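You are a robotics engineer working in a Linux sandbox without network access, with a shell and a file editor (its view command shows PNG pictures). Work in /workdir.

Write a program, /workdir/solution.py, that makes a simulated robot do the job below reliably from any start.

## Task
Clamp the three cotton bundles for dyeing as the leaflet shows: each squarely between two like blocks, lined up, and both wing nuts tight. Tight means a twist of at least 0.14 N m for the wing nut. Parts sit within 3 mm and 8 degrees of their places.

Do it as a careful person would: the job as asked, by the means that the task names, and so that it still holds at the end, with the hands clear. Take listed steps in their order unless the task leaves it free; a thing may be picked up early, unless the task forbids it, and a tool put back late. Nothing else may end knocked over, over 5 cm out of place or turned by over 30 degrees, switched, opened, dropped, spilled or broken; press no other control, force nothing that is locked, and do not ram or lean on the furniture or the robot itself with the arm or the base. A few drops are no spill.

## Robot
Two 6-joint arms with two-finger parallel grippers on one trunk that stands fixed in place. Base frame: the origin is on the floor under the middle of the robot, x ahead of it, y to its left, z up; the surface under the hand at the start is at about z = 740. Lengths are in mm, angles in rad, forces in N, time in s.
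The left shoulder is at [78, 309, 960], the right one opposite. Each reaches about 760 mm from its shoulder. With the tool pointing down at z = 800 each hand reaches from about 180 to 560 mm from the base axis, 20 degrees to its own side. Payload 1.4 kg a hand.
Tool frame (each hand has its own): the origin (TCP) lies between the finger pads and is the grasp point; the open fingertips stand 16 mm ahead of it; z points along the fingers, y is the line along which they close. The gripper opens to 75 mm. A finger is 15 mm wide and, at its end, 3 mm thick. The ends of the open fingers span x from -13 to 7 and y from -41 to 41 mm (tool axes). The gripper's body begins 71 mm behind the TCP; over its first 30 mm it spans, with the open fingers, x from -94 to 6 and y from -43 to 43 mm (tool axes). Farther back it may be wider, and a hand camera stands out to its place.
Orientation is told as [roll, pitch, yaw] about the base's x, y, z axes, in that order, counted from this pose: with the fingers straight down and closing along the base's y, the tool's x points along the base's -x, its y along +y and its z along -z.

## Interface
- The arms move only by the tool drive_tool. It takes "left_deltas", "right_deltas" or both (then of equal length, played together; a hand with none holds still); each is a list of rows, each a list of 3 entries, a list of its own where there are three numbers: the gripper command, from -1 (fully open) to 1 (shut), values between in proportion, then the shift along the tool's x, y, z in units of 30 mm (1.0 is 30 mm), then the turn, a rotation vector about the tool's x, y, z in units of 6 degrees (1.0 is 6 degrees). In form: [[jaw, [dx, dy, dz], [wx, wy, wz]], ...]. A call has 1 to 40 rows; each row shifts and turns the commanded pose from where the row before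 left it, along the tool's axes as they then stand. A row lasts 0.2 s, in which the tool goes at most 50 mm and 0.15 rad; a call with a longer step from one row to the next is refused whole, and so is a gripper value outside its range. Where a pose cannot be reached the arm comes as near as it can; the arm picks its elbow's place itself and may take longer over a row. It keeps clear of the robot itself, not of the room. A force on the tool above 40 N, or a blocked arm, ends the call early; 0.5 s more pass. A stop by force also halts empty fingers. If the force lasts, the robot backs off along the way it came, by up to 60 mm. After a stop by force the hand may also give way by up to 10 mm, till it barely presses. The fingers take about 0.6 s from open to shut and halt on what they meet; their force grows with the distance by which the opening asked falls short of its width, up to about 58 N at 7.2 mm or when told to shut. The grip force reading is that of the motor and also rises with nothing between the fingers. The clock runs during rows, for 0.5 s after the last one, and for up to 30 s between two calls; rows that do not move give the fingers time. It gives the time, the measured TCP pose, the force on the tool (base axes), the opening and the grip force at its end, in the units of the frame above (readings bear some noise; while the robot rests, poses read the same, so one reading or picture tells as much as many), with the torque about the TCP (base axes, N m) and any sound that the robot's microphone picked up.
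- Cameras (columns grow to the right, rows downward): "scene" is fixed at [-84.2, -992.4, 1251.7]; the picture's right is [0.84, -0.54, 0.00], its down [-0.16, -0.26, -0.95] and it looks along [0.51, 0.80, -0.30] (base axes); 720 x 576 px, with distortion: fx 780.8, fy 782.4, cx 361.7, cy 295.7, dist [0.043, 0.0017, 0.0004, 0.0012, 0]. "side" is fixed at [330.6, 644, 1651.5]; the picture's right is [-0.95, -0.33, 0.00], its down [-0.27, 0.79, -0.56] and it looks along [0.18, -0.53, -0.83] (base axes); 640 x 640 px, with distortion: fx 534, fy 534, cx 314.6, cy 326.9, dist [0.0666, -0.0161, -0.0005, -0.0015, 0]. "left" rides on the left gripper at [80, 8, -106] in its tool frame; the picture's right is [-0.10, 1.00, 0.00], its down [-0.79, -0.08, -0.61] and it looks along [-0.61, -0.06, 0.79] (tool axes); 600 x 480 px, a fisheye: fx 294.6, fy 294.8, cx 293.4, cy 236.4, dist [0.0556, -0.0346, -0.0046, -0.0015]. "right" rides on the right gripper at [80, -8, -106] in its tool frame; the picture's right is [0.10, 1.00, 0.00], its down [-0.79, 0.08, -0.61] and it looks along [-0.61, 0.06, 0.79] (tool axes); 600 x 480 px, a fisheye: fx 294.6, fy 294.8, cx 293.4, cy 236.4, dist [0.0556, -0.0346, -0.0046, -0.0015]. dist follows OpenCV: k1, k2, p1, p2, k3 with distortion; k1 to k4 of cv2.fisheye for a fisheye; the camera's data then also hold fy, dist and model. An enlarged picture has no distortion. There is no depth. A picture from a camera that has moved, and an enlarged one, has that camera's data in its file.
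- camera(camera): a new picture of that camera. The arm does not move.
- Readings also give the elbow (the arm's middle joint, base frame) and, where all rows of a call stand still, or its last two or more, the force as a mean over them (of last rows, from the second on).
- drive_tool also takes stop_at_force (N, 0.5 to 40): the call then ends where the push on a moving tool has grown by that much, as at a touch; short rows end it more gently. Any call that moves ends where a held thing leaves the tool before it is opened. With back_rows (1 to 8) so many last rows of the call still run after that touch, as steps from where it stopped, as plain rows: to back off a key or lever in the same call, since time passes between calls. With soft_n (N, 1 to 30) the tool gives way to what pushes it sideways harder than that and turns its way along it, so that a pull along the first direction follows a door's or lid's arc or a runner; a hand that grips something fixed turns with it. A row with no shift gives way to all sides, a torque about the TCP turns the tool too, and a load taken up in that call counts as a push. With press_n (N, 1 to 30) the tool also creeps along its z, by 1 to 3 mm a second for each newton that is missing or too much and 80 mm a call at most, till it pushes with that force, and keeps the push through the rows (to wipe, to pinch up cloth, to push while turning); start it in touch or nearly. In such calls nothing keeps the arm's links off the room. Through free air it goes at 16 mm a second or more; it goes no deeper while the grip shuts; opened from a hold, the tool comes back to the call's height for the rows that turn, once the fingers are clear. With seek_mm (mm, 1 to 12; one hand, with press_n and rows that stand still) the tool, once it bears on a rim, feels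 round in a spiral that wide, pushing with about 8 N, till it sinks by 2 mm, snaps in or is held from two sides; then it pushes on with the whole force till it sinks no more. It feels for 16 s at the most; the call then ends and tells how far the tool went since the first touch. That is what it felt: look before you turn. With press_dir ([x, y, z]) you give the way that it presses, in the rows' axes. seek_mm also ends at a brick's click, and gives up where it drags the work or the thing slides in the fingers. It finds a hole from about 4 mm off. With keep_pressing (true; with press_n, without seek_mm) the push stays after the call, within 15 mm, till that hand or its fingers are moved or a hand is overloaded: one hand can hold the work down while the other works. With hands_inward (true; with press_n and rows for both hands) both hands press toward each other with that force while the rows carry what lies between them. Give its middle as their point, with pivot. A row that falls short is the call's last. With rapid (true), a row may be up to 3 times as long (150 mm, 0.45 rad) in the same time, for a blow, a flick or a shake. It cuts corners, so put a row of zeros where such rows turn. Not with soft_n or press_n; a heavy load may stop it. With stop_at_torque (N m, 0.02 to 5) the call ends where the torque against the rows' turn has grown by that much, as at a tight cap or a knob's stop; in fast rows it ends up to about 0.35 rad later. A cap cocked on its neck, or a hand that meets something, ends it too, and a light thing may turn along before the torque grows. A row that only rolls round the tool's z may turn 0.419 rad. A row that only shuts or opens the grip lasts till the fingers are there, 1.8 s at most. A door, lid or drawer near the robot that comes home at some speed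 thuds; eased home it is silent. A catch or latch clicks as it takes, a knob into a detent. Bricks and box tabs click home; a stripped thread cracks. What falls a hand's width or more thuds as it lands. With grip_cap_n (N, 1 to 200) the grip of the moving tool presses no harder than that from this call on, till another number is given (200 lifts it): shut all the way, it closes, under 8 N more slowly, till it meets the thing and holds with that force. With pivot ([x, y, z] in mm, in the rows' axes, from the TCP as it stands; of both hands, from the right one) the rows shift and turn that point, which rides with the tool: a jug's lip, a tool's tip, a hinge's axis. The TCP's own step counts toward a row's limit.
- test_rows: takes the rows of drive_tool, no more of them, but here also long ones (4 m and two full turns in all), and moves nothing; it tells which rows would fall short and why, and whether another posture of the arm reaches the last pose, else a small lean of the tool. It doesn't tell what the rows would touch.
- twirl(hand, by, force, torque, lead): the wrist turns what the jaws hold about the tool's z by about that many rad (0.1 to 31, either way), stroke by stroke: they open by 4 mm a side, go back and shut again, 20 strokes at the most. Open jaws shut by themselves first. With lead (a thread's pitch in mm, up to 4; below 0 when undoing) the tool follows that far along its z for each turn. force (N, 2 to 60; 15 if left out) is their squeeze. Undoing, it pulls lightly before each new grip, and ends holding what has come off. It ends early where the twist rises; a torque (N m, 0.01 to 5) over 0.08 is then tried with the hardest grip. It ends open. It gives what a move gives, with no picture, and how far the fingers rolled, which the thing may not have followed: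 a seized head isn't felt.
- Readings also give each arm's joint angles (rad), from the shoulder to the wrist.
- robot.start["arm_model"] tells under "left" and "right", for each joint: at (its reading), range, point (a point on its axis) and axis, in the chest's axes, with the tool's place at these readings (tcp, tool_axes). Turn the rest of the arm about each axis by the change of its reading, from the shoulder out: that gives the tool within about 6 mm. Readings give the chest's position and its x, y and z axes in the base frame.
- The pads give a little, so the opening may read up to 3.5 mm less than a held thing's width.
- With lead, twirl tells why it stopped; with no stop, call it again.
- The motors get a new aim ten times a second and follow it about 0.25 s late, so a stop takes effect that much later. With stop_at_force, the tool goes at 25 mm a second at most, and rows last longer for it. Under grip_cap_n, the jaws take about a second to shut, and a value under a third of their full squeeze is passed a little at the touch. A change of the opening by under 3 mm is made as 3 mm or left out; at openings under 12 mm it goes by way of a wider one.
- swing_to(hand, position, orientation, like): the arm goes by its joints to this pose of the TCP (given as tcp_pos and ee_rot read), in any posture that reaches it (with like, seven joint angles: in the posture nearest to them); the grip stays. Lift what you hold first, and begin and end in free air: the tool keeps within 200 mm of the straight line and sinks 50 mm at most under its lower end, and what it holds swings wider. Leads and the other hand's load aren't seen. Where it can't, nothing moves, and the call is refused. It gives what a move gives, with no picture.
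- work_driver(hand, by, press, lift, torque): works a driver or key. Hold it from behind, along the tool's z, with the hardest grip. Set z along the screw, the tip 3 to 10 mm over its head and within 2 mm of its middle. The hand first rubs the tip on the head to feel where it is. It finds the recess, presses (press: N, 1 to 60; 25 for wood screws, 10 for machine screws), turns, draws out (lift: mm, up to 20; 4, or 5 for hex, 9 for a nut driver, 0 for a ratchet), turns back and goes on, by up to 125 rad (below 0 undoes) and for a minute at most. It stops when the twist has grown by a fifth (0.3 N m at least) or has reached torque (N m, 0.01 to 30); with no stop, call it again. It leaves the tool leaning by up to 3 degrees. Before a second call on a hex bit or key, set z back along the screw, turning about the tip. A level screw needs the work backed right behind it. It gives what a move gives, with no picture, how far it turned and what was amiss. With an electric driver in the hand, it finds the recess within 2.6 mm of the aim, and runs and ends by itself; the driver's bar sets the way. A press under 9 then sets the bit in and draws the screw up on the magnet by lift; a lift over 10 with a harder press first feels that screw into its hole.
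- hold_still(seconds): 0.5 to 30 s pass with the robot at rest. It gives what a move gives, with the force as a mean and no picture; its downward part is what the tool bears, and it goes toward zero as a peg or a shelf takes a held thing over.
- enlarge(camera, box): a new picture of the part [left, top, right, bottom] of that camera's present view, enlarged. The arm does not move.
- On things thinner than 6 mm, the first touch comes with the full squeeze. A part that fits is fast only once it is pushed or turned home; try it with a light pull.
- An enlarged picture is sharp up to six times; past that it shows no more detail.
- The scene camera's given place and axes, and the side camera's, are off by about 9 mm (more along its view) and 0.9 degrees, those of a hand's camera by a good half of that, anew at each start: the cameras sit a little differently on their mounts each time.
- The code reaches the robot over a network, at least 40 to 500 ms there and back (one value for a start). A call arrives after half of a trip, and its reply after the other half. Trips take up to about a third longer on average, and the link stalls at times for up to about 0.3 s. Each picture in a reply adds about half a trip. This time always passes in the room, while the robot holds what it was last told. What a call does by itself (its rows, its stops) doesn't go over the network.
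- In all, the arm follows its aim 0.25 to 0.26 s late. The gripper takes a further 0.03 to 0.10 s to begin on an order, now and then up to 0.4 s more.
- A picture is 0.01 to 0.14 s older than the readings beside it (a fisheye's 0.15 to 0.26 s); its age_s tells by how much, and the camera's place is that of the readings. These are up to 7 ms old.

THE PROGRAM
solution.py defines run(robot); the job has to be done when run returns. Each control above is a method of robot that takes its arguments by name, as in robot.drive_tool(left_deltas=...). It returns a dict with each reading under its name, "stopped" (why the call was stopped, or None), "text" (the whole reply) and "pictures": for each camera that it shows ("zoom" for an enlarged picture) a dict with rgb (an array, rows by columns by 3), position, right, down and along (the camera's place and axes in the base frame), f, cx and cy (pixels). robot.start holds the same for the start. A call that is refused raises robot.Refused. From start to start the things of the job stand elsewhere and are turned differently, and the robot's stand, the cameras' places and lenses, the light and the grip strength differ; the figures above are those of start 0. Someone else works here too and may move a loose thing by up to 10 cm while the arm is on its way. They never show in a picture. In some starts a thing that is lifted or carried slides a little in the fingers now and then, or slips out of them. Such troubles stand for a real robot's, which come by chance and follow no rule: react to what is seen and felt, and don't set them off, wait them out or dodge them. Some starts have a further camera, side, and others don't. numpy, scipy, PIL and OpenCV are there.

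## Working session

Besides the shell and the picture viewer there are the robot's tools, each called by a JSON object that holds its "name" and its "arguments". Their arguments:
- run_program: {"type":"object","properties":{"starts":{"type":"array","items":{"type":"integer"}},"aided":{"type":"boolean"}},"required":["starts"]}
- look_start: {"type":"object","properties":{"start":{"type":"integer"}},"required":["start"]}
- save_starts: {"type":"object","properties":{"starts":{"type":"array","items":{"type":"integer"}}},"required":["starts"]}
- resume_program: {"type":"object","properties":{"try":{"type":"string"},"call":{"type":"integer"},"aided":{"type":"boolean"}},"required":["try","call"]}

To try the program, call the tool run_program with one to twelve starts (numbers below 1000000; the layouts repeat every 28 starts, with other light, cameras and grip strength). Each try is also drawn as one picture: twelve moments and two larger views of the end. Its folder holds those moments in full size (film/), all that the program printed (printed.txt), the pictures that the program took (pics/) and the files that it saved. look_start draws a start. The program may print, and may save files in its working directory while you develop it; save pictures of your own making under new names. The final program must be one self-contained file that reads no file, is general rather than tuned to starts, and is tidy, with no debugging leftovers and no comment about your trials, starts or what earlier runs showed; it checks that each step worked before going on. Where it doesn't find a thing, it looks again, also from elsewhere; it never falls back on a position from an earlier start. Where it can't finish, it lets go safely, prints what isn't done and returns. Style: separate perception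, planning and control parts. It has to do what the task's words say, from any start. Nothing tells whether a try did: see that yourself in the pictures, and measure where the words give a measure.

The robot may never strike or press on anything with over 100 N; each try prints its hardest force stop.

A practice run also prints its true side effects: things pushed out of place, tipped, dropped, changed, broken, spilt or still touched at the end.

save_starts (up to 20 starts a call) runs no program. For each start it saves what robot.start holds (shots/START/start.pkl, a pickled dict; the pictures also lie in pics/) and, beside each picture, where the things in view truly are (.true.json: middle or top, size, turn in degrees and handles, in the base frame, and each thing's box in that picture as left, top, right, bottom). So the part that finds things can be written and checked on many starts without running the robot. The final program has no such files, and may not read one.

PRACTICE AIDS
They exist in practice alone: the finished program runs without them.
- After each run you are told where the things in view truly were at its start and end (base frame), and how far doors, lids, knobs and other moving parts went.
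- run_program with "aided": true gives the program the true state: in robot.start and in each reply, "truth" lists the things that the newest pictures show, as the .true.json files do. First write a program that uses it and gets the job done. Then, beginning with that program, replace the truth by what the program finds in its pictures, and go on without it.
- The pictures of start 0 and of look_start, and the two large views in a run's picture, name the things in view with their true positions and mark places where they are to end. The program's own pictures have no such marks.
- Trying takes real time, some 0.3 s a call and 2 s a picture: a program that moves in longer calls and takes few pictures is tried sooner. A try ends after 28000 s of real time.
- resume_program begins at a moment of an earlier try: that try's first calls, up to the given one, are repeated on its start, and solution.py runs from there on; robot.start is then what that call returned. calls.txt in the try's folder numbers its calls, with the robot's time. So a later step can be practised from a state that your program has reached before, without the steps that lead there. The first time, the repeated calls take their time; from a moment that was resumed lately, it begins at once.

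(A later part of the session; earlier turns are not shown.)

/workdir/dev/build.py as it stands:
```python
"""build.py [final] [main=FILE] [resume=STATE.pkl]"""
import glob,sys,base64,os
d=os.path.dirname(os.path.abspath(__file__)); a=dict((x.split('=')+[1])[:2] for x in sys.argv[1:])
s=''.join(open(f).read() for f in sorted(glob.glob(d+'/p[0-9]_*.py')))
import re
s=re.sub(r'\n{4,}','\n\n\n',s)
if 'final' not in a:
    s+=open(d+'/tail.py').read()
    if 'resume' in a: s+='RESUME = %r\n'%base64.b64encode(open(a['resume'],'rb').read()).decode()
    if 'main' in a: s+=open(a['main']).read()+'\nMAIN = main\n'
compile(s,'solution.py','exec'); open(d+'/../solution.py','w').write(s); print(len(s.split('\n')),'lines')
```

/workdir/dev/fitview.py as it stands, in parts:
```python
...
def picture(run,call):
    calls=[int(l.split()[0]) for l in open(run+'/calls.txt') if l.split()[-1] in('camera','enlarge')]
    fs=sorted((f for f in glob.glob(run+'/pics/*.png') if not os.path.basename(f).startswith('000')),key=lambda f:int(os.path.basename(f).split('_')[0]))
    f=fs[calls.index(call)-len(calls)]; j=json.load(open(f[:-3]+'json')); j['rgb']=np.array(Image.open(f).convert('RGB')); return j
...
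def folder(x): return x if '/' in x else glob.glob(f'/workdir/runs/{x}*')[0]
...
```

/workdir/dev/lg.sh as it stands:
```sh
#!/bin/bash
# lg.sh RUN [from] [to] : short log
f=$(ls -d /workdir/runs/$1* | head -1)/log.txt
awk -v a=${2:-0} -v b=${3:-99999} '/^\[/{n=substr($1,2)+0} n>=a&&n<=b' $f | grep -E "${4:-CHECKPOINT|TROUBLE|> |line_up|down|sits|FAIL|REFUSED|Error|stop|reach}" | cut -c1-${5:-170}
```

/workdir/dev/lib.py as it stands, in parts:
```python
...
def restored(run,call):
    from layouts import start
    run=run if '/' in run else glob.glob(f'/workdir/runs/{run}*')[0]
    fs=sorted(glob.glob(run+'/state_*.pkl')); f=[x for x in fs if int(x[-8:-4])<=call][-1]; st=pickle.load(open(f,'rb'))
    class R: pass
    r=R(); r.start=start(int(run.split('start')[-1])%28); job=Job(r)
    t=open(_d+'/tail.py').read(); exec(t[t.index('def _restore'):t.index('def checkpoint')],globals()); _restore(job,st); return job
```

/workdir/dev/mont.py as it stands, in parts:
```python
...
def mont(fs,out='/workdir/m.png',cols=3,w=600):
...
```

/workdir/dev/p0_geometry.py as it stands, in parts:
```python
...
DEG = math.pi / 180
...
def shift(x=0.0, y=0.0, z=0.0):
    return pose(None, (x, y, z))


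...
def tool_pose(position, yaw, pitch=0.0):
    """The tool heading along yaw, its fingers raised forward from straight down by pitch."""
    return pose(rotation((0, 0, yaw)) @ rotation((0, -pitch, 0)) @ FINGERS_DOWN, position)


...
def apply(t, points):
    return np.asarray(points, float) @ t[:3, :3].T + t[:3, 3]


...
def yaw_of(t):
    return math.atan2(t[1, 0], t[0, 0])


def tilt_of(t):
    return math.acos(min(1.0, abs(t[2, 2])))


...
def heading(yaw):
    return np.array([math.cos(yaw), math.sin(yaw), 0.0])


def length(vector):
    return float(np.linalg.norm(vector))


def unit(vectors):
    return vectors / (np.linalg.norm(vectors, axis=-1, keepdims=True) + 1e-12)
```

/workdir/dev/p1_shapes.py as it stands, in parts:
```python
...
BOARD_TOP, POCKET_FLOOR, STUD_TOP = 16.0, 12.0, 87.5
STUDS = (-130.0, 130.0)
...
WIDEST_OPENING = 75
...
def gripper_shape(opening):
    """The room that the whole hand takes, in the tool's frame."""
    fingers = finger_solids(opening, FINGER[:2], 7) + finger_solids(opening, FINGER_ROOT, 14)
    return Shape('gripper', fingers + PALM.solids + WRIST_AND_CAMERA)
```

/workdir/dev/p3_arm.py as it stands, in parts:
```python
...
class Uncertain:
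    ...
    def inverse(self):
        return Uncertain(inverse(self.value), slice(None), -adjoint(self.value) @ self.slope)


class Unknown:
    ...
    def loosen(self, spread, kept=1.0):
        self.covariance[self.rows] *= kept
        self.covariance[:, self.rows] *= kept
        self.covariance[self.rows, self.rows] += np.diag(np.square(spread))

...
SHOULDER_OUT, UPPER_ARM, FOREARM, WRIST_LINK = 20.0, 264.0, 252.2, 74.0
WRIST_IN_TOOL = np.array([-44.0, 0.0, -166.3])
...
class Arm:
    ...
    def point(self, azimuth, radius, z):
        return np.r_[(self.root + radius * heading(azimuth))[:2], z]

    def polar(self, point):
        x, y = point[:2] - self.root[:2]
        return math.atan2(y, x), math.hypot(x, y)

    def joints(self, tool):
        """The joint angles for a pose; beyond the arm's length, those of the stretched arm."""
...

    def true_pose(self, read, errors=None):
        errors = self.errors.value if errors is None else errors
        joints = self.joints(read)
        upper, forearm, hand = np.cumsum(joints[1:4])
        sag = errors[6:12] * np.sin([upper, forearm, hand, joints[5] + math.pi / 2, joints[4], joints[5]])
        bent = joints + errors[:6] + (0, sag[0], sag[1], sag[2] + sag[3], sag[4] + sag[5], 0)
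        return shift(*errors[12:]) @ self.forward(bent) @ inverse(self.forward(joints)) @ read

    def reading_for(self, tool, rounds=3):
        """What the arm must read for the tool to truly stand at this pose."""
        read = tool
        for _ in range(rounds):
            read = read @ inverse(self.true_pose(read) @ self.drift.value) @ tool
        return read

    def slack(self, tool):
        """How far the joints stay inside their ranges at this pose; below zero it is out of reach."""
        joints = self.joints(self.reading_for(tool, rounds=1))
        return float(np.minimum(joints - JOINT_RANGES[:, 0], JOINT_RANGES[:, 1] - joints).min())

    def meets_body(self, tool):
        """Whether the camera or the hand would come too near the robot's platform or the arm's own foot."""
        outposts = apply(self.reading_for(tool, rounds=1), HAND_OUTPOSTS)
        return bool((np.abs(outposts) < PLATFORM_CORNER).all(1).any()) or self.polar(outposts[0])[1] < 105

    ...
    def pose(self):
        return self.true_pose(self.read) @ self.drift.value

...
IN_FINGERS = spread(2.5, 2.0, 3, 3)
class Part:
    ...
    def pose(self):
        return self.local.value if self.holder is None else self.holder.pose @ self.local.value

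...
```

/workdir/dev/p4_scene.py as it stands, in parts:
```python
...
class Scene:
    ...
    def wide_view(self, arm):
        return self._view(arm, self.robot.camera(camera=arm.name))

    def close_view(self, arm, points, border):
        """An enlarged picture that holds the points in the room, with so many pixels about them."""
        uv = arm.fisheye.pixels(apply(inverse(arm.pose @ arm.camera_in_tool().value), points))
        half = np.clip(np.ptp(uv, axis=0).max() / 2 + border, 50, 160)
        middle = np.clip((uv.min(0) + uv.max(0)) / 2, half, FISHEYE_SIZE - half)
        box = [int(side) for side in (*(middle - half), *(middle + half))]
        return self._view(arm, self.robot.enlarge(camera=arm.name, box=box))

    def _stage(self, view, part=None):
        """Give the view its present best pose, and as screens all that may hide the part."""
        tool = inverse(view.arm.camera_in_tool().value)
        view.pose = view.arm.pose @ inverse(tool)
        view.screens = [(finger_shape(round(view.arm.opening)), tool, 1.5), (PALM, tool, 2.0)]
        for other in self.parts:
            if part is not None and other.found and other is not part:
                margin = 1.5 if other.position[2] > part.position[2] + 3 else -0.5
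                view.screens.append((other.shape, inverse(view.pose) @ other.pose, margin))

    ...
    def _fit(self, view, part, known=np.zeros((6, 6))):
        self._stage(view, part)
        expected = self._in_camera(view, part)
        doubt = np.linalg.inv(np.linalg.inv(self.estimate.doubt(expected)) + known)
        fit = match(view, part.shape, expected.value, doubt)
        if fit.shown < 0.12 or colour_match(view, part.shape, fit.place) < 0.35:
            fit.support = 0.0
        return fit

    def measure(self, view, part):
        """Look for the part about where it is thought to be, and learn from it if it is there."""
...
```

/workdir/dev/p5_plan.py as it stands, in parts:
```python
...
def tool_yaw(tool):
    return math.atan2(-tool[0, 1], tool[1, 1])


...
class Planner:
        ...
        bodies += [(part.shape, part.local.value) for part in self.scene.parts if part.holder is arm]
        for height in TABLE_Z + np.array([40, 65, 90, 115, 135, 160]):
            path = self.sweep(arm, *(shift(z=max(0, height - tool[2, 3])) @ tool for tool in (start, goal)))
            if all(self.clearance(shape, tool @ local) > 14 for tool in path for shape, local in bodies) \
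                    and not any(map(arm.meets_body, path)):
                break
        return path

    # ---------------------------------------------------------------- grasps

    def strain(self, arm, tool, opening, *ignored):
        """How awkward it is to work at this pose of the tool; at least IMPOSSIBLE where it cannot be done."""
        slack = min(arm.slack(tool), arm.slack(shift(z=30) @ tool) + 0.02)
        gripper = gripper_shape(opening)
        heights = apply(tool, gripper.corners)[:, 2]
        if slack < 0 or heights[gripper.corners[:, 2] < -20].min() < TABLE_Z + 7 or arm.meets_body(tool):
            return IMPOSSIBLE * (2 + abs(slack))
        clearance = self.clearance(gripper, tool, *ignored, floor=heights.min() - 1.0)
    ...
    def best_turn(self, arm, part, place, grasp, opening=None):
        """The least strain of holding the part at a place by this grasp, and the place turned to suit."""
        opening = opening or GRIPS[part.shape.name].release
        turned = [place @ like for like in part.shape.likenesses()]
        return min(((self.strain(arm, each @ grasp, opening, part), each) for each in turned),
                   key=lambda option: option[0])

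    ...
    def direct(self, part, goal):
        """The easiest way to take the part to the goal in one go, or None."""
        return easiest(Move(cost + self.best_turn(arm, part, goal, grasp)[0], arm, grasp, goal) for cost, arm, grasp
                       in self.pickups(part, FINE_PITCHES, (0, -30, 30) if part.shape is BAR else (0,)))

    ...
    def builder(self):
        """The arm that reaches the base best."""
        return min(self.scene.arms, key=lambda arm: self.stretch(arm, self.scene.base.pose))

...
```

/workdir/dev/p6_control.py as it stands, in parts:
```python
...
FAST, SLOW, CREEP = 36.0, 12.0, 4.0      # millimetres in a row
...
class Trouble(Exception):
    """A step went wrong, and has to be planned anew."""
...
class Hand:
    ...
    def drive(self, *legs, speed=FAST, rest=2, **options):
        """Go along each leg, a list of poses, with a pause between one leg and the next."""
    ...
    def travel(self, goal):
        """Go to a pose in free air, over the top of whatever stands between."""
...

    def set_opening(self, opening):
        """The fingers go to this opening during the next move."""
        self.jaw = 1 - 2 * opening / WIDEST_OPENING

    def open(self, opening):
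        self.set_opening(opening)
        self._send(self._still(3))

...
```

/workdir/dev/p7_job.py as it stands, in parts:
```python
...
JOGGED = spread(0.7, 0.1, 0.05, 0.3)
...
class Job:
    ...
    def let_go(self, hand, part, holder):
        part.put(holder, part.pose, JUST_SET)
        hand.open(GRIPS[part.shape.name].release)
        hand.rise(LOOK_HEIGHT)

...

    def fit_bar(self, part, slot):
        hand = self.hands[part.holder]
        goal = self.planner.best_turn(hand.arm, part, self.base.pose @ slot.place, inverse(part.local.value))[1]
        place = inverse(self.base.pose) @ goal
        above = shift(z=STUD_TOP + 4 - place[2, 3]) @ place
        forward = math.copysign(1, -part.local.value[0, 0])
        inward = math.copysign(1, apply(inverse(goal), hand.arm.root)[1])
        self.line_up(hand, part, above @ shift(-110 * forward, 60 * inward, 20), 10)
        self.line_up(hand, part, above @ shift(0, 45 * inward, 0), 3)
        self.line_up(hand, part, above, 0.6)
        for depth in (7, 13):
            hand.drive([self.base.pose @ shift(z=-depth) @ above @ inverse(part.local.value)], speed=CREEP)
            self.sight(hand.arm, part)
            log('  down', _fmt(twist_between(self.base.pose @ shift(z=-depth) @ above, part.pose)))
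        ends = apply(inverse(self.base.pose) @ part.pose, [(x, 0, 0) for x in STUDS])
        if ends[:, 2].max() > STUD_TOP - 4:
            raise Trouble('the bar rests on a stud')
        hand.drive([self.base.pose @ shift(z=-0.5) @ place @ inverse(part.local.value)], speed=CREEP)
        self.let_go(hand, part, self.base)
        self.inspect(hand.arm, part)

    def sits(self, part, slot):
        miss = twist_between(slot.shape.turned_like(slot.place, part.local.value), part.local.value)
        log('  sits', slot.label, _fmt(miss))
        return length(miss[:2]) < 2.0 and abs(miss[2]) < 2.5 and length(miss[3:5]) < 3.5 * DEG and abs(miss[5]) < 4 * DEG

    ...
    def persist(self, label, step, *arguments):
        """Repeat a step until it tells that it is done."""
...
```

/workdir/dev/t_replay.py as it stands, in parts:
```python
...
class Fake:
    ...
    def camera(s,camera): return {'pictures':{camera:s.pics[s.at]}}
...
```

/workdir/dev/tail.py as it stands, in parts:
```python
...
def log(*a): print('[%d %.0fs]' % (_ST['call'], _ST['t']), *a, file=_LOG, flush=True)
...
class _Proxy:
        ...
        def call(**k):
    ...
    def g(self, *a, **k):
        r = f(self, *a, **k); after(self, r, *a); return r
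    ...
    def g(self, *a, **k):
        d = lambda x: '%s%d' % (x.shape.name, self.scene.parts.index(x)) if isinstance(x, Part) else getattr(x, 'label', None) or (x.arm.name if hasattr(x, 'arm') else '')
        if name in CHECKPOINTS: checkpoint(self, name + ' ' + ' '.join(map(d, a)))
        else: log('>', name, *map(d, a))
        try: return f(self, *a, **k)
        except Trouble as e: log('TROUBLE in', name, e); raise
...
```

```bash
cd /workdir/dev && export OMP_NUM_THREADS=1 OPENBLAS_NUM_THREADS=1; cat > pics.py <<'EOF'
"""pics.py RUN call... -> m.png"""
from fitview import *
run=folder(sys.argv[1]); ims=[]
for c in map(int,sys.argv[2:]):
    im=picture(run,c)['rgb'].copy(); im=cv2.resize(im,(600,int(600*im.shape[0]/im.shape[1]))); cv2.putText(im,'c%d'%c,(4,22),0,.7,(255,0,0),2); ims.append(im)
mont(ims,cols=min(3,len(ims)),w=600 if len(ims)<7 else 480)
EOF
python pics.py 016_start21 261 265 267 268 270 271; cat mont.py
```

```text
import sys
from PIL import Image, ImageDraw
def mont(fs,out='/workdir/m.png',cols=3,w=600):
    ims=[Image.open(f).convert('RGB') if isinstance(f,str) else Image.fromarray(f) for f in fs]
    ims=[im.resize((w,int(im.height*w/im.width)),Image.LANCZOS) if im.width!=w else im for im in ims]
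    h=max(i.height for i in ims); rows=-(-len(ims)//cols)
    W=Image.new('RGB',(cols*w,rows*h))
    for i,im in enumerate(ims):
        if isinstance(fs[i],str): ImageDraw.Draw(im).text((4,4),fs[i].split('/')[-1],fill=(255,0,255))
        W.paste(im,((i%cols)*w,(i//cols)*h))
    W.save(out)
if __name__=='__main__': mont(sys.argv[3:],cols=int(sys.argv[1]),w=int(sys.argv[2]))
```

View /workdir/m.png

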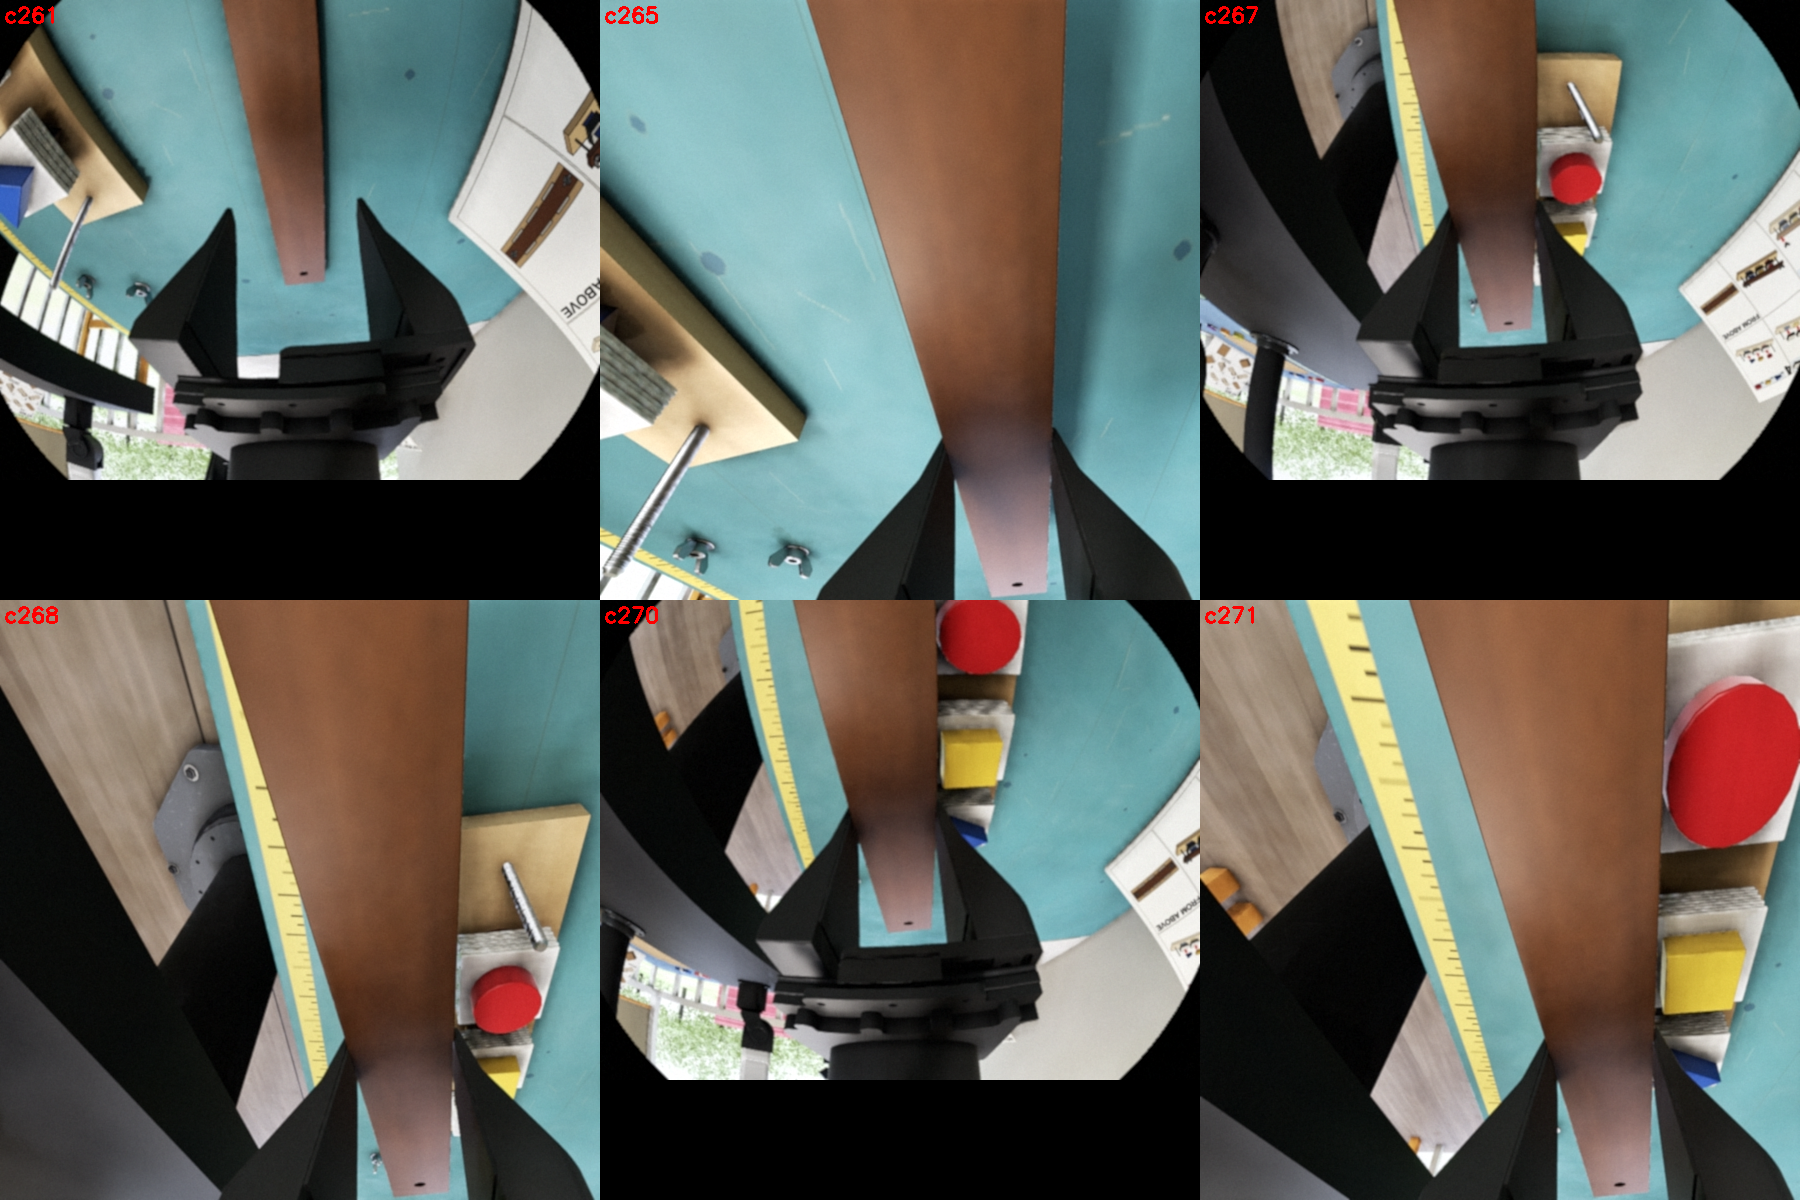

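```bash
cd /workdir/dev && export OMP_NUM_THREADS=1 OPENBLAS_NUM_THREADS=1; cat > ed.py <<'EOF'
def sub(f,a,b,n=1):
    s=open(f).read(); assert s.count(a)>=1,(f,a[:60]); assert n==0 or s.count(a)==n,(f,a[:60],s.count(a)); open(f,'w').write(s.replace(a,b))
def between(f,a,b,new):
    s=open(f).read(); i=s.index(a); j=s.index(b,i) if b else len(s); open(f,'w').write(s[:i]+new+s[j:])
EOF
python - <<'EOF'
from ed import *
sub('p3_arm.py','''    def true_pose(self, read, errors=None):''','''    def skeleton(self, tool):
        """Points along the middle of the arm, from the shoulder to the palm and out to the camera."""
        azimuth, upper, elbow = self.joints(tool)[:3]
        knots = [self.point(azimuth, SHOULDER_OUT, self.root[2])]
        for link, slope in ((UPPER_ARM, upper), (FOREARM, upper + elbow)):
            knots.append(knots[-1] + link * (math.sin(slope) * heading(azimuth) + (0, 0, math.cos(slope))))
        knots += list(apply(tool, [WRIST_IN_TOOL, (-44, 0, -80), (60, 0, -106)]))
        return np.vstack([np.linspace(a, b, 5) for a, b in zip(knots, knots[1:])])

    def true_pose(self, read, errors=None):''')
sub('p4_scene.py','''        for other in self.parts:
            if part is not None and other.found''','''        view.screens += [(gripper_shape(round(arm.opening)), inverse(view.pose) @ arm.pose, 3.0)
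                         for arm in self.arms if arm is not view.arm]
        for other in self.parts:
            if part is not None and other.found''')
sub('p4_scene.py','''        if fit.shown < 0.12 or colour_match''','''        if fit.shown < (0.06 if part.shape.radius > 60 else 0.12) or colour_match''')
sub('p5_plan.py','''    # ---------------------------------------------------------------- grasps
''','''    def watch_pose(self, watcher, worker):
        """A pose from which the watcher's camera sees both studs past the working arm, or None."""
        base = self.scene.base.pose
        middle, tips = apply(base, (0, 0, 60)), apply(base, [(x, 0, STUD_TOP) for x in STUDS])
        busy = np.vstack([worker.skeleton(worker.pose), tips])
        options = []
        for offset, radius, z in itertools.product(range(-60, 21, 10), range(260, 600, 40), (880, 920, 960)):
            position = watcher.point(watcher.polar(middle)[0] + offset * DEG * -watcher.side, radius, z)
            x, y, up = middle - position
            tool = tool_pose(position, math.atan2(y, x), 0.0)
            for _ in range(3):
                sight = middle - apply(tool, watcher.lens[:3, 3])
                tool = tool_pose(position, math.atan2(y, x), math.atan2(length(sight[:2]), -sight[2]) - 17 * DEG)
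            if position[0] > 560 or watcher.slack(tool) < 0.05 or watcher.meets_body(tool):
                continue
            eye = apply(tool, watcher.lens[:3, 3])
            room = nearest(np.vstack([watcher.skeleton(tool), position]), busy)
            free = [nearest(np.linspace(eye, tip, 20), busy[:-2]) for tip in tips]
            cost = length(sight) / 150 + abs(unit(sight) @ base[:3, 0]) + sum(max(0, 70 - each) for each in free) / 20
            if room > 150:
                options.append((cost + max(0, 200 - room) / 50, tool))
        return min(options, key=lambda option: option[0], default=(0, None))[1]

    # ---------------------------------------------------------------- grasps
''')
sub('p0_geometry.py','''def unit(vectors):''','''def nearest(points, others):
    return float(np.linalg.norm(points[:, None] - others, axis=2).min())


def unit(vectors):''')
between('p7_job.py','    def fit_bar(','    def sits(','''    def watch(self, watcher, bar):
        """Measure the held bar and the base from the side; gives where its holes are from the studs' tips."""
        self.base.local.loosen(0.5 * JOGGED)
        bar.local.loosen(0.3 * IN_FINGERS)
        views = [self.scene.wide_view(watcher)]
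        if not all([self.scene.measure(views[0], part) for part in (self.base, bar)]):
            log('  WIDE FAIL')
        for x in STUDS:
            end = [(x + along, across, z) for along in (-25, 25) for across, z in ((-36, 5), (36, 5), (0, 110))]
            view = self.scene.close_view(watcher, apply(self.base.pose, end), 4)
            for part in (self.base, bar):
                self.scene.measure(view, part)
        holes = apply(inverse(self.base.pose) @ bar.pose, [(x, 0, 0) for x in STUDS])
        misses = holes[np.argsort(holes[:, 0])] - [(x, 0, STUD_TOP) for x in STUDS]
        log('  watch', misses[0], misses[1])
        return misses

    def fit_bar(self, bar, slot):
        hand = self.hands[bar.holder]
        goal = self.planner.best_turn(hand.arm, bar, self.base.pose @ slot.place, inverse(bar.local.value))[1]
        place = inverse(self.base.pose) @ goal

        def over_studs(height):
            return self.base.pose @ shift(z=STUD_TOP + height - place[2, 3]) @ place @ inverse(bar.local.value)

        hand.travel(over_studs(28))
        watcher = self.scene.arms[1 - self.scene.arms.index(hand.arm)]
        self.hands[watcher].set_opening(WIDEST_OPENING)
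        self.hands[watcher].travel(self.planner.watch_pose(watcher, hand.arm))
        self.watch(watcher, bar)
        for attempt in range(4):
            for _ in range(5):
                hand.travel(over_studs(4))
                if np.linalg.norm(self.watch(watcher, bar)[:, :2], axis=1).max() < 0.9:
                    break
            hand.drive([over_studs(-7)], speed=CREEP)
            if self.watch(watcher, bar)[:, 2].max() < -3.5:
                break
            hand.drive([over_studs(8)], speed=CREEP)
            self.watch(watcher, bar)
        else:
            raise Trouble('the bar does not go over the studs')
        hand.drive([over_studs(place[2, 3] - STUD_TOP - 0.5)], speed=CREEP)
        self.watch(watcher, bar)
        self.let_go(hand, bar, self.base)
        self.watch(watcher, bar)

''')
EOF
cat > m_bar.py <<'EOF'
def main(job):
    job.persist('bar', job.fill, job.slots[9])
EOF
ls ../runs/016_start21/state* | tail -7; python - <<'EOF'
from lib import *
import time
for run,c in(('016_start21',259),('016_start5',261),('016_start9',256)):
    job=restored(run,c); pl=job.planner; b=job.base; w=pl.builder(); o=[a for a in job.scene.arms if a is not w][0]
    bar=job.scene.parts[9]; m=pl.direct(bar,b.pose@shift(z=64)); g=pl.best_turn(w,bar,b.pose@shift(z=64),m.grasp)[1]
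    w.read=w.reading_for(shift(z=50)@g@m.grasp); t=time.time(); p=pl.watch_pose(o,w)
    print(run,w.name,b.position,yaw_of(b.pose)/DEG,'watch',p[:3,3],tool_yaw(p)/DEG,tilt_of(p)/DEG,o.joints(p),time.time()-t)
EOF
```

```text
../runs/016_start21/state_0213.pkl
../runs/016_start21/state_0233.pkl
../runs/016_start21/state_0259.pkl
../runs/016_start21/state_0276.pkl
../runs/016_start21/state_0293.pkl
../runs/016_start21/state_0310.pkl
../runs/016_start21/state_0322.pkl
016_start21 left [354.84 196.82 741.76] -81.18836171251239 watch [222.78 130.23 880.  ] 26.755728185599946 55.826186994682494 [ 1.41  0.41  1.74  0.28 -0.73 -0.66] 0.3800334930419922
016_start5 left [359.31 115.38 740.66] -115.27156375237286 watch [152.62  27.14 960.  ] 23.098421572912766 45.682964362266354 [ 1.53 -0.02  1.78  0.96 -0.7  -0.98] 0.2964010238647461
016_start9 left [384.08 198.23 740.97] 52.36117051548139 watch [459.71   0.39 880.  ] 110.8050836743147 60.8418811375489 [0.39 0.91 0.85 1.32 1.06 1.51] 0.43019866943359375
```

```bash
cd /workdir/dev && export OMP_NUM_THREADS=1 OPENBLAS_NUM_THREADS=1; python - <<'EOF'
from ed import *
sub('p5_plan.py',"if position[0] > 560 or watcher.slack","if not 240 < position[0] < 560 or watcher.slack")
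EOF
python build.py main=m_bar.py resume=../runs/016_start21/state_0259.pkl; sed -n 257,262p ../runs/016_start21/calls.txt
```

```text
1807 lines
257 457.4 s drive_tool
258 457.6 s camera
259 458.5 s enlarge
260 462.8 s drive_tool
261 463.1 s camera
262 466.7 s drive_tool
```

{"name": "resume_program", "arguments": {"try": "016_start21", "call": 259, "aided": true}}

```text
start 21: the program ran to its end; ended at 557 s after 68 calls; force stops 0; side effects: none; picture: runs/017_start21/film.png
truly, at the start (base frame, mm): dye clamp base middle [363.0, 205.0, 784.0], turned -81.0 degrees; round resist block middle [304.0, 409.0, 748.0], turned 117.0 degrees; round resist block middle [406.0, 547.0, 748.0], turned -23.0 degrees; folded cotton bundle middle [386.0, 6.0, 750.0], turned -101.0 degrees; square resist block middle [272.0, 519.0, 748.0], turned 111.0 degrees; square resist block middle [514.0, 560.0, 748.0], turned -133.0 degrees; folded cotton bundle middle [418.0, -101.0, 750.0], turned -79.0 degrees; triangle resist block middle [456.0, 649.0, 748.0], turned -36.0 degrees; triangle resist block middle [421.0, 445.0, 748.0], turned -55.0 degrees; folded cotton bundle middle [533.0, -161.0, 750.0], turned -105.0 degrees; clamp bar middle [524.0, 73.0, 746.0], turned 90.0 degrees; wing nut middle [277.0, -48.0, 750.0], turned -101.0 degrees; wing nut middle [341.0, -73.0, 750.0], turned -63.0 degrees
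truly, at the end (base frame, mm): dye clamp base middle [363.0, 205.0, 784.0], turned -81.0 degrees; round resist block middle [350.0, 279.0, 796.0], turned 84.0 degrees; round resist block middle [351.0, 280.0, 760.0], turned -125.0 degrees; folded cotton bundle middle [351.0, 280.0, 778.0], turned -81.0 degrees; square resist block middle [362.0, 204.0, 796.0], turned 99.0 degrees; square resist block middle [364.0, 204.0, 760.0], turned -172.0 degrees; folded cotton bundle middle [364.0, 204.0, 778.0], turned 9.0 degrees; triangle resist block middle [368.0, 123.0, 760.0], turned 159.0 degrees; triangle resist block middle [377.0, 129.0, 796.0], turned -82.0 degrees; folded cotton bundle middle [374.0, 128.0, 778.0], turned 8.0 degrees; clamp bar middle [363.0, 204.0, 810.0], turned 98.0 degrees; wing nut middle [277.0, -48.0, 750.0], turned -101.0 degrees; wing nut middle [341.0, -73.0, 750.0], turned -63.0 degrees; dye clamp leaflet middle [760.0, 198.0, 873.0], turned -93.0 degrees
calls 327 sim 554.2 cpu 36 missing []
```

```bash
cd /workdir/dev && ./lg.sh 017_start21 259 340 'watch|drive|FAIL|TROUBLE|sits|Error' 170 | head -90
```

```text
[260 463s] drive_tool left 14  [526.5, 77.9, 806.9] F [-0.07, 0.07, 0.76] T [0.0, 0.01, 0.0] w 62.5 0.0 
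[262 467s] drive_tool left 7  [525.4, 77.9, 758.7] F [-0.01, 0.37, 0.47] T [-0.02, 0.02, 0.02] w 62.5 0.0 
[263 469s] drive_tool left 6 {'grip_cap_n': 55} [525.6, 77.6, 758.8] F [1.35, -0.52, 1.62] T [0.01, 0.09, 0.03] w 39.4 52.8 
[264 471s] drive_tool left 6  [523.9, 78.3, 800.1] F [2.92, -1.17, -1.46] T [-0.01, -0.01, 0.01] w 39.4 52.8 
[266 476s] drive_tool left 16  [366.6, 208.4, 874.8] F [-1.12, 0.57, -0.58] T [-0.01, 0.0, 0.0] w 39.4 52.6 
[267 482s] drive_tool right 24  [267.8, 37.2, 954.3] F [-0.51, -1.02, -0.11] T [0.01, -0.01, 0.02] w 74.6 0.0 
[270 482s]   watch [ 0.1  2.1 29.4] [ 0.   4.5 27.6]
[271 488s] drive_tool left 5  [362.4, 208.2, 850.1] F [-0.08, 0.29, 0.01] T [-0.01, 0.01, 0.03] w 39.4 52.7 
[274 488s]   watch [-0.4 -0.3  3.8] [-0.4 -0.8  4.3]
[275 492s] drive_tool left 5  [362.4, 208.8, 841.0] F [-0.23, 1.93, 3.24] T [-0.22, 0.0, 0.02] w 39.3 52.4 
[278 492s]   watch [-0.6  0.6 -8.1] [-0.7 -1.1 -1.6]
[279 498s] drive_tool left 6  [363.0, 206.9, 851.5] F [0.22, 0.21, -2.14] T [0.04, -0.01, -0.02] w 39.3 52.6 
[282 498s]   watch [1.1 0.4 4.4] [ 1.1 -0.6  5.5]
[283 503s] drive_tool left 5  [363.0, 208.3, 851.7] F [0.17, 0.38, -0.51] T [0.01, 0.03, -0.01] w 39.3 52.4 
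[286 503s]   watch [-0.7 -0.4  5. ] [-0.7  0.6  5.7]
[287 508s] drive_tool left 6  [363.3, 208.7, 839.5] F [-1.04, 1.8, 2.46] T [-0.17, 0.0, 0.02] w 39.3 52.0 
[290 508s]   watch [ -0.6   0.8 -11.8] [-0.8 -0.1 -1.5]
[291 513s] drive_tool left 6  [364.0, 205.2, 853.2] F [-1.15, 0.75, -0.8] T [-0.04, 0.0, 0.0] w 39.3 52.1 
[294 513s]   watch [2.6 1.2 5.7] [ 2.6 -0.6  7.1]
[295 518s] drive_tool left 5  [363.0, 208.8, 850.7] F [-0.1, 0.14, 0.11] T [-0.01, 0.0, 0.03] w 39.3 52.1 
[298 518s]   watch [-1.3 -0.9  3.9] [-1.3  0.5  4.1]
[299 523s] drive_tool left 5  [363.4, 207.7, 851.3] F [-0.36, 0.03, 0.06] T [0.04, 0.01, 0.01] w 39.3 51.9 
[302 523s]   watch [-0.  -0.5  4. ] [-0.   0.3  4.8]
[303 528s] drive_tool left 5  [362.8, 206.9, 844.7] F [-1.37, 0.37, 15.22] T [-0.22, -0.09, -0.03] w 39.2 52.9 
[306 528s]   watch [ 0.6 -0.4 -0.5] [ 0.6 -0.2 -1.9]
[307 533s] drive_tool left 5  [363.7, 207.6, 848.2] F [0.27, -0.11, -1.6] T [0.04, -0.02, 0.01] w 39.2 52.0 
[310 533s]   watch [ 0.8 -0.3  1.7] [ 0.8 -0.4  1. ]
[311 538s] drive_tool left 5  [363.3, 208.7, 852.2] F [-1.41, 0.7, -0.66] T [-0.03, 0.0, 0.01] w 39.2 52.4 
[314 538s]   watch [-0.8 -0.3  5.2] [-0.8 -0.3  6. ]
[315 542s] drive_tool left 6  [364.8, 208.2, 839.9] F [0.18, 0.82, 0.36] T [0.0, 0.01, 0.06] w 39.2 52.5 
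[318 542s]   watch [-0.2  1.  -6.8] [-0.2  0.9 -6.5]
[319 548s] drive_tool left 7  [364.7, 208.0, 822.2] F [-0.09, 0.59, 1.02] T [0.11, 0.01, 0.02] w 39.2 51.9 
[322 548s]   watch [ -0.    1.1 -24. ] [ -0.    0.7 -24.1]
[323 552s] drive_tool left 3  [364.6, 207.7, 821.9] F [-0.22, 0.21, 0.75] T [0.01, 0.01, 0.0] w 51.1 0.0 
[324 554s] drive_tool left 6  [364.0, 206.6, 865.5] F [0.51, 0.09, -0.8] T [0.02, 0.0, -0.03] w 51.1 0.1 
[327 554s]   watch [  0.    0.8 -23.9] [  0.    0.7 -25. ]
[327 554s]   sits bar (-0.0 -0.7 -1.0|-1.0 -0.2 -0.0)
```

```bash
cd /workdir/dev && export OMP_NUM_THREADS=1 OPENBLAS_NUM_THREADS=1; python - <<'EOF'
from ed import *
sub('p6_control.py','''    def set_opening(self, opening):''','''    def stir(self, tool, width, depth):
        """Circle ever wider about a pose while sinking, so that a hole which rests on a stud finds it."""
        spiral = [shift(*(0.8 + (width - 0.8) * share) * heading(6 * math.pi * share)[:2], -depth * share) @ tool
                  for share in np.linspace(0, 1, 34)]
        self.drive(spiral + [shift(z=-depth) @ tool], speed=SLOW)

    def set_opening(self, opening):''')
between('p7_job.py','''        for attempt in range(4):
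            for _ in range(5):''','''        hand.drive([over_studs(place[2, 3]''','''        for width in (3.5, 4.5, 5.5, 6.5):
            for _ in range(3):
                hand.travel(over_studs(4))
                if np.linalg.norm(self.watch(watcher, bar)[:, :2], axis=1).max() < 1.0:
                    break
            hand.drive([over_studs(-4)], speed=CREEP)
            hand.stir(over_studs(-4), width, 5)
            if self.watch(watcher, bar)[:, 2].max() < -4.5:
                break
            hand.drive([over_studs(10)], speed=CREEP)
            self.watch(watcher, bar)
        else:
            raise Trouble('the bar does not go over the studs')
''')
EOF
python build.py main=m_bar.py resume=../runs/016_start5/state_0261.pkl
```

```text
1814 lines
```

{"name": "resume_program", "arguments": {"try": "016_start5", "call": 261, "aided": true}}

```text
start 5: the program ran to its end; ended at 1104 s after 371 calls; force stops 0; side effects: dc bar is still touched; picture: runs/018_start5/film.png
truly, at the start (base frame, mm): dye clamp base middle [361.0, 117.0, 784.0], turned -116.0 degrees; round resist block middle [311.0, 328.0, 748.0], turned -59.0 degrees; round resist block middle [478.0, 478.0, 748.0], turned -82.0 degrees; folded cotton bundle middle [477.0, -81.0, 750.0], turned -86.0 degrees; square resist block middle [288.0, 395.0, 748.0], turned -84.0 degrees; square resist block middle [401.0, 486.0, 748.0], turned -80.0 degrees; folded cotton bundle middle [392.0, -142.0, 750.0], turned -109.0 degrees; triangle resist block middle [323.0, 502.0, 748.0], turned 93.0 degrees; triangle resist block middle [374.0, 329.0, 748.0], turned -84.0 degrees; folded cotton bundle middle [535.0, -304.0, 750.0], turned -95.0 degrees; clamp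 bar middle [531.0, 146.0, 746.0], turned 99.0 degrees; wing nut middle [324.0, -123.0, 750.0], turned -108.0 degrees; wing nut middle [415.0, -236.0, 750.0], turned -37.0 degrees
truly, at the end (base frame, mm): dye clamp base middle [362.0, 114.0, 784.0], turned -116.0 degrees; round resist block middle [395.0, 183.0, 760.0], turned -158.0 degrees; round resist block middle [395.0, 183.0, 796.0], turned -115.0 degrees; folded cotton bundle middle [330.0, 44.0, 778.0], turned -26.0 degrees; square resist block middle [360.0, 115.0, 796.0], turned 156.0 degrees; square resist block middle [362.0, 113.0, 760.0], turned -116.0 degrees; folded cotton bundle middle [395.0, 181.0, 778.0], turned -26.0 degrees; triangle resist block middle [325.0, 53.0, 796.0], turned 4.0 degrees; triangle resist block middle [330.0, 44.0, 760.0], turned -116.0 degrees; folded cotton bundle middle [362.0, 112.0, 778.0], turned -25.0 degrees; clamp bar middle [364.0, 110.0, 834.0], turned -115.0 degrees; wing nut middle [324.0, -123.0, 750.0], turned -108.0 degrees; wing nut middle [415.0, -236.0, 750.0], turned -37.0 degrees; dye clamp leaflet middle [773.0, 137.0, 873.0], turned -85.0 degrees
<run_path>.Unfinished: bar
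calls 632 sim 1102.1 cpu 163 missing []
```

```bash
cd /workdir/dev && ./lg.sh 018_start5 259 340 'watch|drive|FAIL|TROUBLE|sits|Error' 170 | head -70; python build.py main=m_bar.py resume=../runs/016_start9/state_0256.pkl
```

```text
[262 463s] drive_tool left 24  [529.9, 146.3, 809.3] F [1.21, -0.09, 0.44] T [0.01, 0.01, 0.0] w 62.4 0.1 
[264 467s] drive_tool left 7  [531.3, 146.3, 758.2] F [-0.73, 0.22, 0.64] T [0.0, 0.0, 0.03] w 62.4 0.0 
[265 470s] drive_tool left 6 {'grip_cap_n': 55} [531.1, 146.2, 758.2] F [0.11, 0.19, 0.2] T [-0.08, 0.03, 0.02] w 39.4 60.2 
[266 472s] drive_tool left 6  [530.2, 147.9, 800.0] F [0.36, 0.0, -1.98] T [0.02, 0.0, 0.02] w 39.4 59.9 
[268 477s] drive_tool left 14  [361.9, 118.0, 874.6] F [-0.07, 0.71, -0.14] T [0.01, -0.01, 0.01] w 39.4 59.8 
[269 484s] drive_tool right 30  [446.2, -120.6, 918.6] F [1.77, 0.08, 0.37] T [0.01, -0.02, 0.02] w 74.5 0.1 
[272 484s]   watch [-3.7 -3.2 28.4] [-3.8 -8.2 27.6]
[273 490s] drive_tool left 5  [364.4, 113.5, 851.2] F [-0.06, -0.03, -0.5] T [0.05, 0.0, 0.01] w 39.4 59.4 
[276 490s]   watch [1.6 1.1 4.4] [1.6 3.1 5.9]
[277 495s] drive_tool left 5  [363.2, 115.5, 849.9] F [0.58, 0.11, -0.19] T [-0.01, 0.0, -0.03] w 39.4 59.9 
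[280 495s]   watch [-0.8 -0.9  3.6] [-0.8 -1.1  3.5]
[281 500s] drive_tool left 5  [364.3, 112.8, 850.9] F [-0.06, 0.16, -0.17] T [0.0, -0.03, 0.02] w 39.4 59.9 
[284 500s]   watch [2.2 2.4 4.9] [2.2 1.4 4.8]
[285 505s] drive_tool left 5  [363.2, 115.2, 844.7] F [0.5, -1.45, 9.65] T [-0.1, 0.14, 0.04] w 39.4 59.5 
[286 514s] drive_tool left 37  [363.5, 116.5, 842.7] F [-2.85, -2.86, 23.04] T [-0.07, 0.16, -0.01] w 39.4 59.9 
[289 514s]   watch [ 0.3  0.6 -0.7] [ 0.3 -1.4 -1.6]
[290 518s] drive_tool left 5  [364.9, 117.6, 845.7] F [-2.01, 1.08, -0.81] T [0.04, -0.01, 0.02] w 39.4 59.9 
[293 518s]   watch [-0.8  0.3  0.6] [-0.8  0.3 -0.2]
[294 523s] drive_tool left 5  [363.3, 115.8, 848.2] F [0.05, 0.13, -0.46] T [-0.02, -0.04, -0.03] w 39.4 59.8 
[297 523s]   watch [-0.7 -2.2  1.8] [-0.7 -0.7  2.7]
[298 529s] drive_tool left 5  [364.8, 114.5, 849.5] F [0.74, 0.08, -0.16] T [0.04, 0.05, 0.01] w 39.4 60.1 
[301 529s]   watch [0.4 1.  2.9] [0.4 1.1 4.5]
[302 534s] drive_tool left 5  [363.2, 115.2, 850.3] F [0.48, -0.31, -0.34] T [0.04, 0.03, -0.02] w 39.4 60.0 
[305 534s]   watch [ 0.4 -0.7  4.4] [ 0.4 -0.1  4.4]
[306 539s] drive_tool left 5  [364.2, 116.5, 844.3] F [-1.5, 0.23, 5.8] T [-0.06, 0.02, 0.04] w 39.4 60.3 
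[307 547s] drive_tool left 37  [363.7, 116.5, 835.6] F [1.77, 0.81, 3.02] T [-0.21, 0.15, 0.05] w 39.4 60.2 
[308 547s]   measure #58 bar 9 FAIL sup 0.39 shown 0.88 d 409 (-0.4 -0.9 -4.8|1.6 1.9 -0.3) 
[308 547s]   WIDE FAIL
[310 547s]   watch [ -2.   -1.3 -18.7] [-2.6 -1.5 -1.5]
[311 554s] drive_tool left 8  [363.4, 110.0, 854.1] F [0.61, -0.2, -1.59] T [-0.01, -0.01, 0.01] w 39.4 60.1 
[314 554s]   watch [4.2 3.2 4.9] [ 4.1 -0.  10.6]
[315 558s] drive_tool left 5  [363.9, 113.7, 851.1] F [-1.09, 0.98, -0.42] T [0.0, 0.02, 0.02] w 39.4 60.0 
[318 558s]   watch [-0.2 -0.1  5.8] [-0.2  0.6  4. ]
[319 563s] drive_tool left 5  [363.9, 114.8, 844.6] F [0.57, -2.17, 7.47] T [-0.08, 0.09, 0.04] w 39.4 60.0 
[320 572s] drive_tool left 37  [363.6, 115.4, 843.5] F [-1.68, -3.81, 18.69] T [-0.14, 0.13, 0.08] w 39.4 60.0 
[323 572s]   watch [-1.  -0.6 -0.8] [-1.  -1.6 -1.9]
[324 576s] drive_tool left 5  [364.2, 114.7, 847.2] F [-1.62, 1.17, -0.58] T [0.07, -0.04, 0.05] w 39.4 59.8 
[327 576s]   watch [ 0.  -0.7 -0.3] [0.  0.  3.1]
[328 581s] drive_tool left 5  [362.6, 112.2, 849.3] F [0.36, 0.35, -0.45] T [-0.02, 0.02, 0.01] w 39.4 59.9 
[331 581s]   watch [ 2.4 -0.   1.8] [2.4 0.1 5.2]
[332 586s] drive_tool left 5  [363.6, 113.4, 849.1] F [-0.14, 0.35, -0.44] T [-0.01, 0.0, 0.04] w 39.4 60.0 
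[335 586s]   watch [0.6 0.4 3.6] [0.6 0.4 2.8]
[336 591s] drive_tool left 4  [364.0, 114.0, 844.8] F [1.21, -1.36, 8.55] T [-0.2, 0.19, 0.03] w 39.4 60.1 
[337 599s] drive_tool left 37  [364.4, 115.7, 843.2] F [-2.17, -4.07, 19.1] T [-0.1, 0.17, 0.03] w 39.4 59.6 
[340 599s]   watch [-1.2  0.1 -0.7] [-1.2 -1.5 -2.1]
1814 lines
```

{"name": "resume_program", "arguments": {"try": "016_start9", "call": 256, "aided": true}}

```text
start 9: the program ran to its end; ended at 678 s after 180 calls; force stops 0; side effects: none; picture: runs/019_start9/film.png
truly, at the start (base frame, mm): dye clamp base middle [384.0, 201.0, 784.0], turned 53.0 degrees; round resist block middle [352.0, 422.0, 748.0], turned -126.0 degrees; round resist block middle [492.0, 451.0, 748.0], turned -138.0 degrees; folded cotton bundle middle [440.0, -50.0, 750.0], turned 139.0 degrees; square resist block middle [336.0, 491.0, 748.0], turned -49.0 degrees; square resist block middle [418.0, 604.0, 748.0], turned 114.0 degrees; folded cotton bundle middle [529.0, -31.0, 750.0], turned 41.0 degrees; triangle resist block middle [258.0, 567.0, 748.0], turned -71.0 degrees; triangle resist block middle [419.0, 416.0, 748.0], turned -177.0 degrees; folded cotton bundle middle [536.0, -197.0, 750.0], turned 27.0 degrees; clamp bar middle [570.0, 184.0, 746.0], turned -78.0 degrees; wing nut middle [279.0, -34.0, 750.0], turned -114.0 degrees; wing nut middle [341.0, -63.0, 750.0], turned -85.0 degrees
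truly, at the end (base frame, mm): dye clamp base middle [386.0, 195.0, 784.0], turned 53.0 degrees; round resist block middle [332.0, 140.0, 796.0], turned -165.0 degrees; round resist block middle [340.0, 134.0, 760.0], turned 94.0 degrees; folded cotton bundle middle [386.0, 194.0, 778.0], turned 143.0 degrees; square resist block middle [386.0, 195.0, 760.0], turned -128.0 degrees; square resist block middle [385.0, 194.0, 796.0], turned 52.0 degrees; folded cotton bundle middle [430.0, 253.0, 778.0], turned 144.0 degrees; triangle resist block middle [440.0, 256.0, 760.0], turned -66.0 degrees; triangle resist block middle [432.0, 247.0, 796.0], turned 174.0 degrees; folded cotton bundle middle [341.0, 133.0, 778.0], turned 52.0 degrees; clamp bar middle [386.0, 194.0, 810.0], turned -126.0 degrees; wing nut middle [279.0, -34.0, 750.0], turned -114.0 degrees; wing nut middle [341.0, -63.0, 750.0], turned -85.0 degrees; dye clamp leaflet middle [748.0, 100.0, 873.0], turned -88.0 degrees
<run_path>.Unfinished: bar
calls 436 sim 676.8 cpu 57 missing []
```

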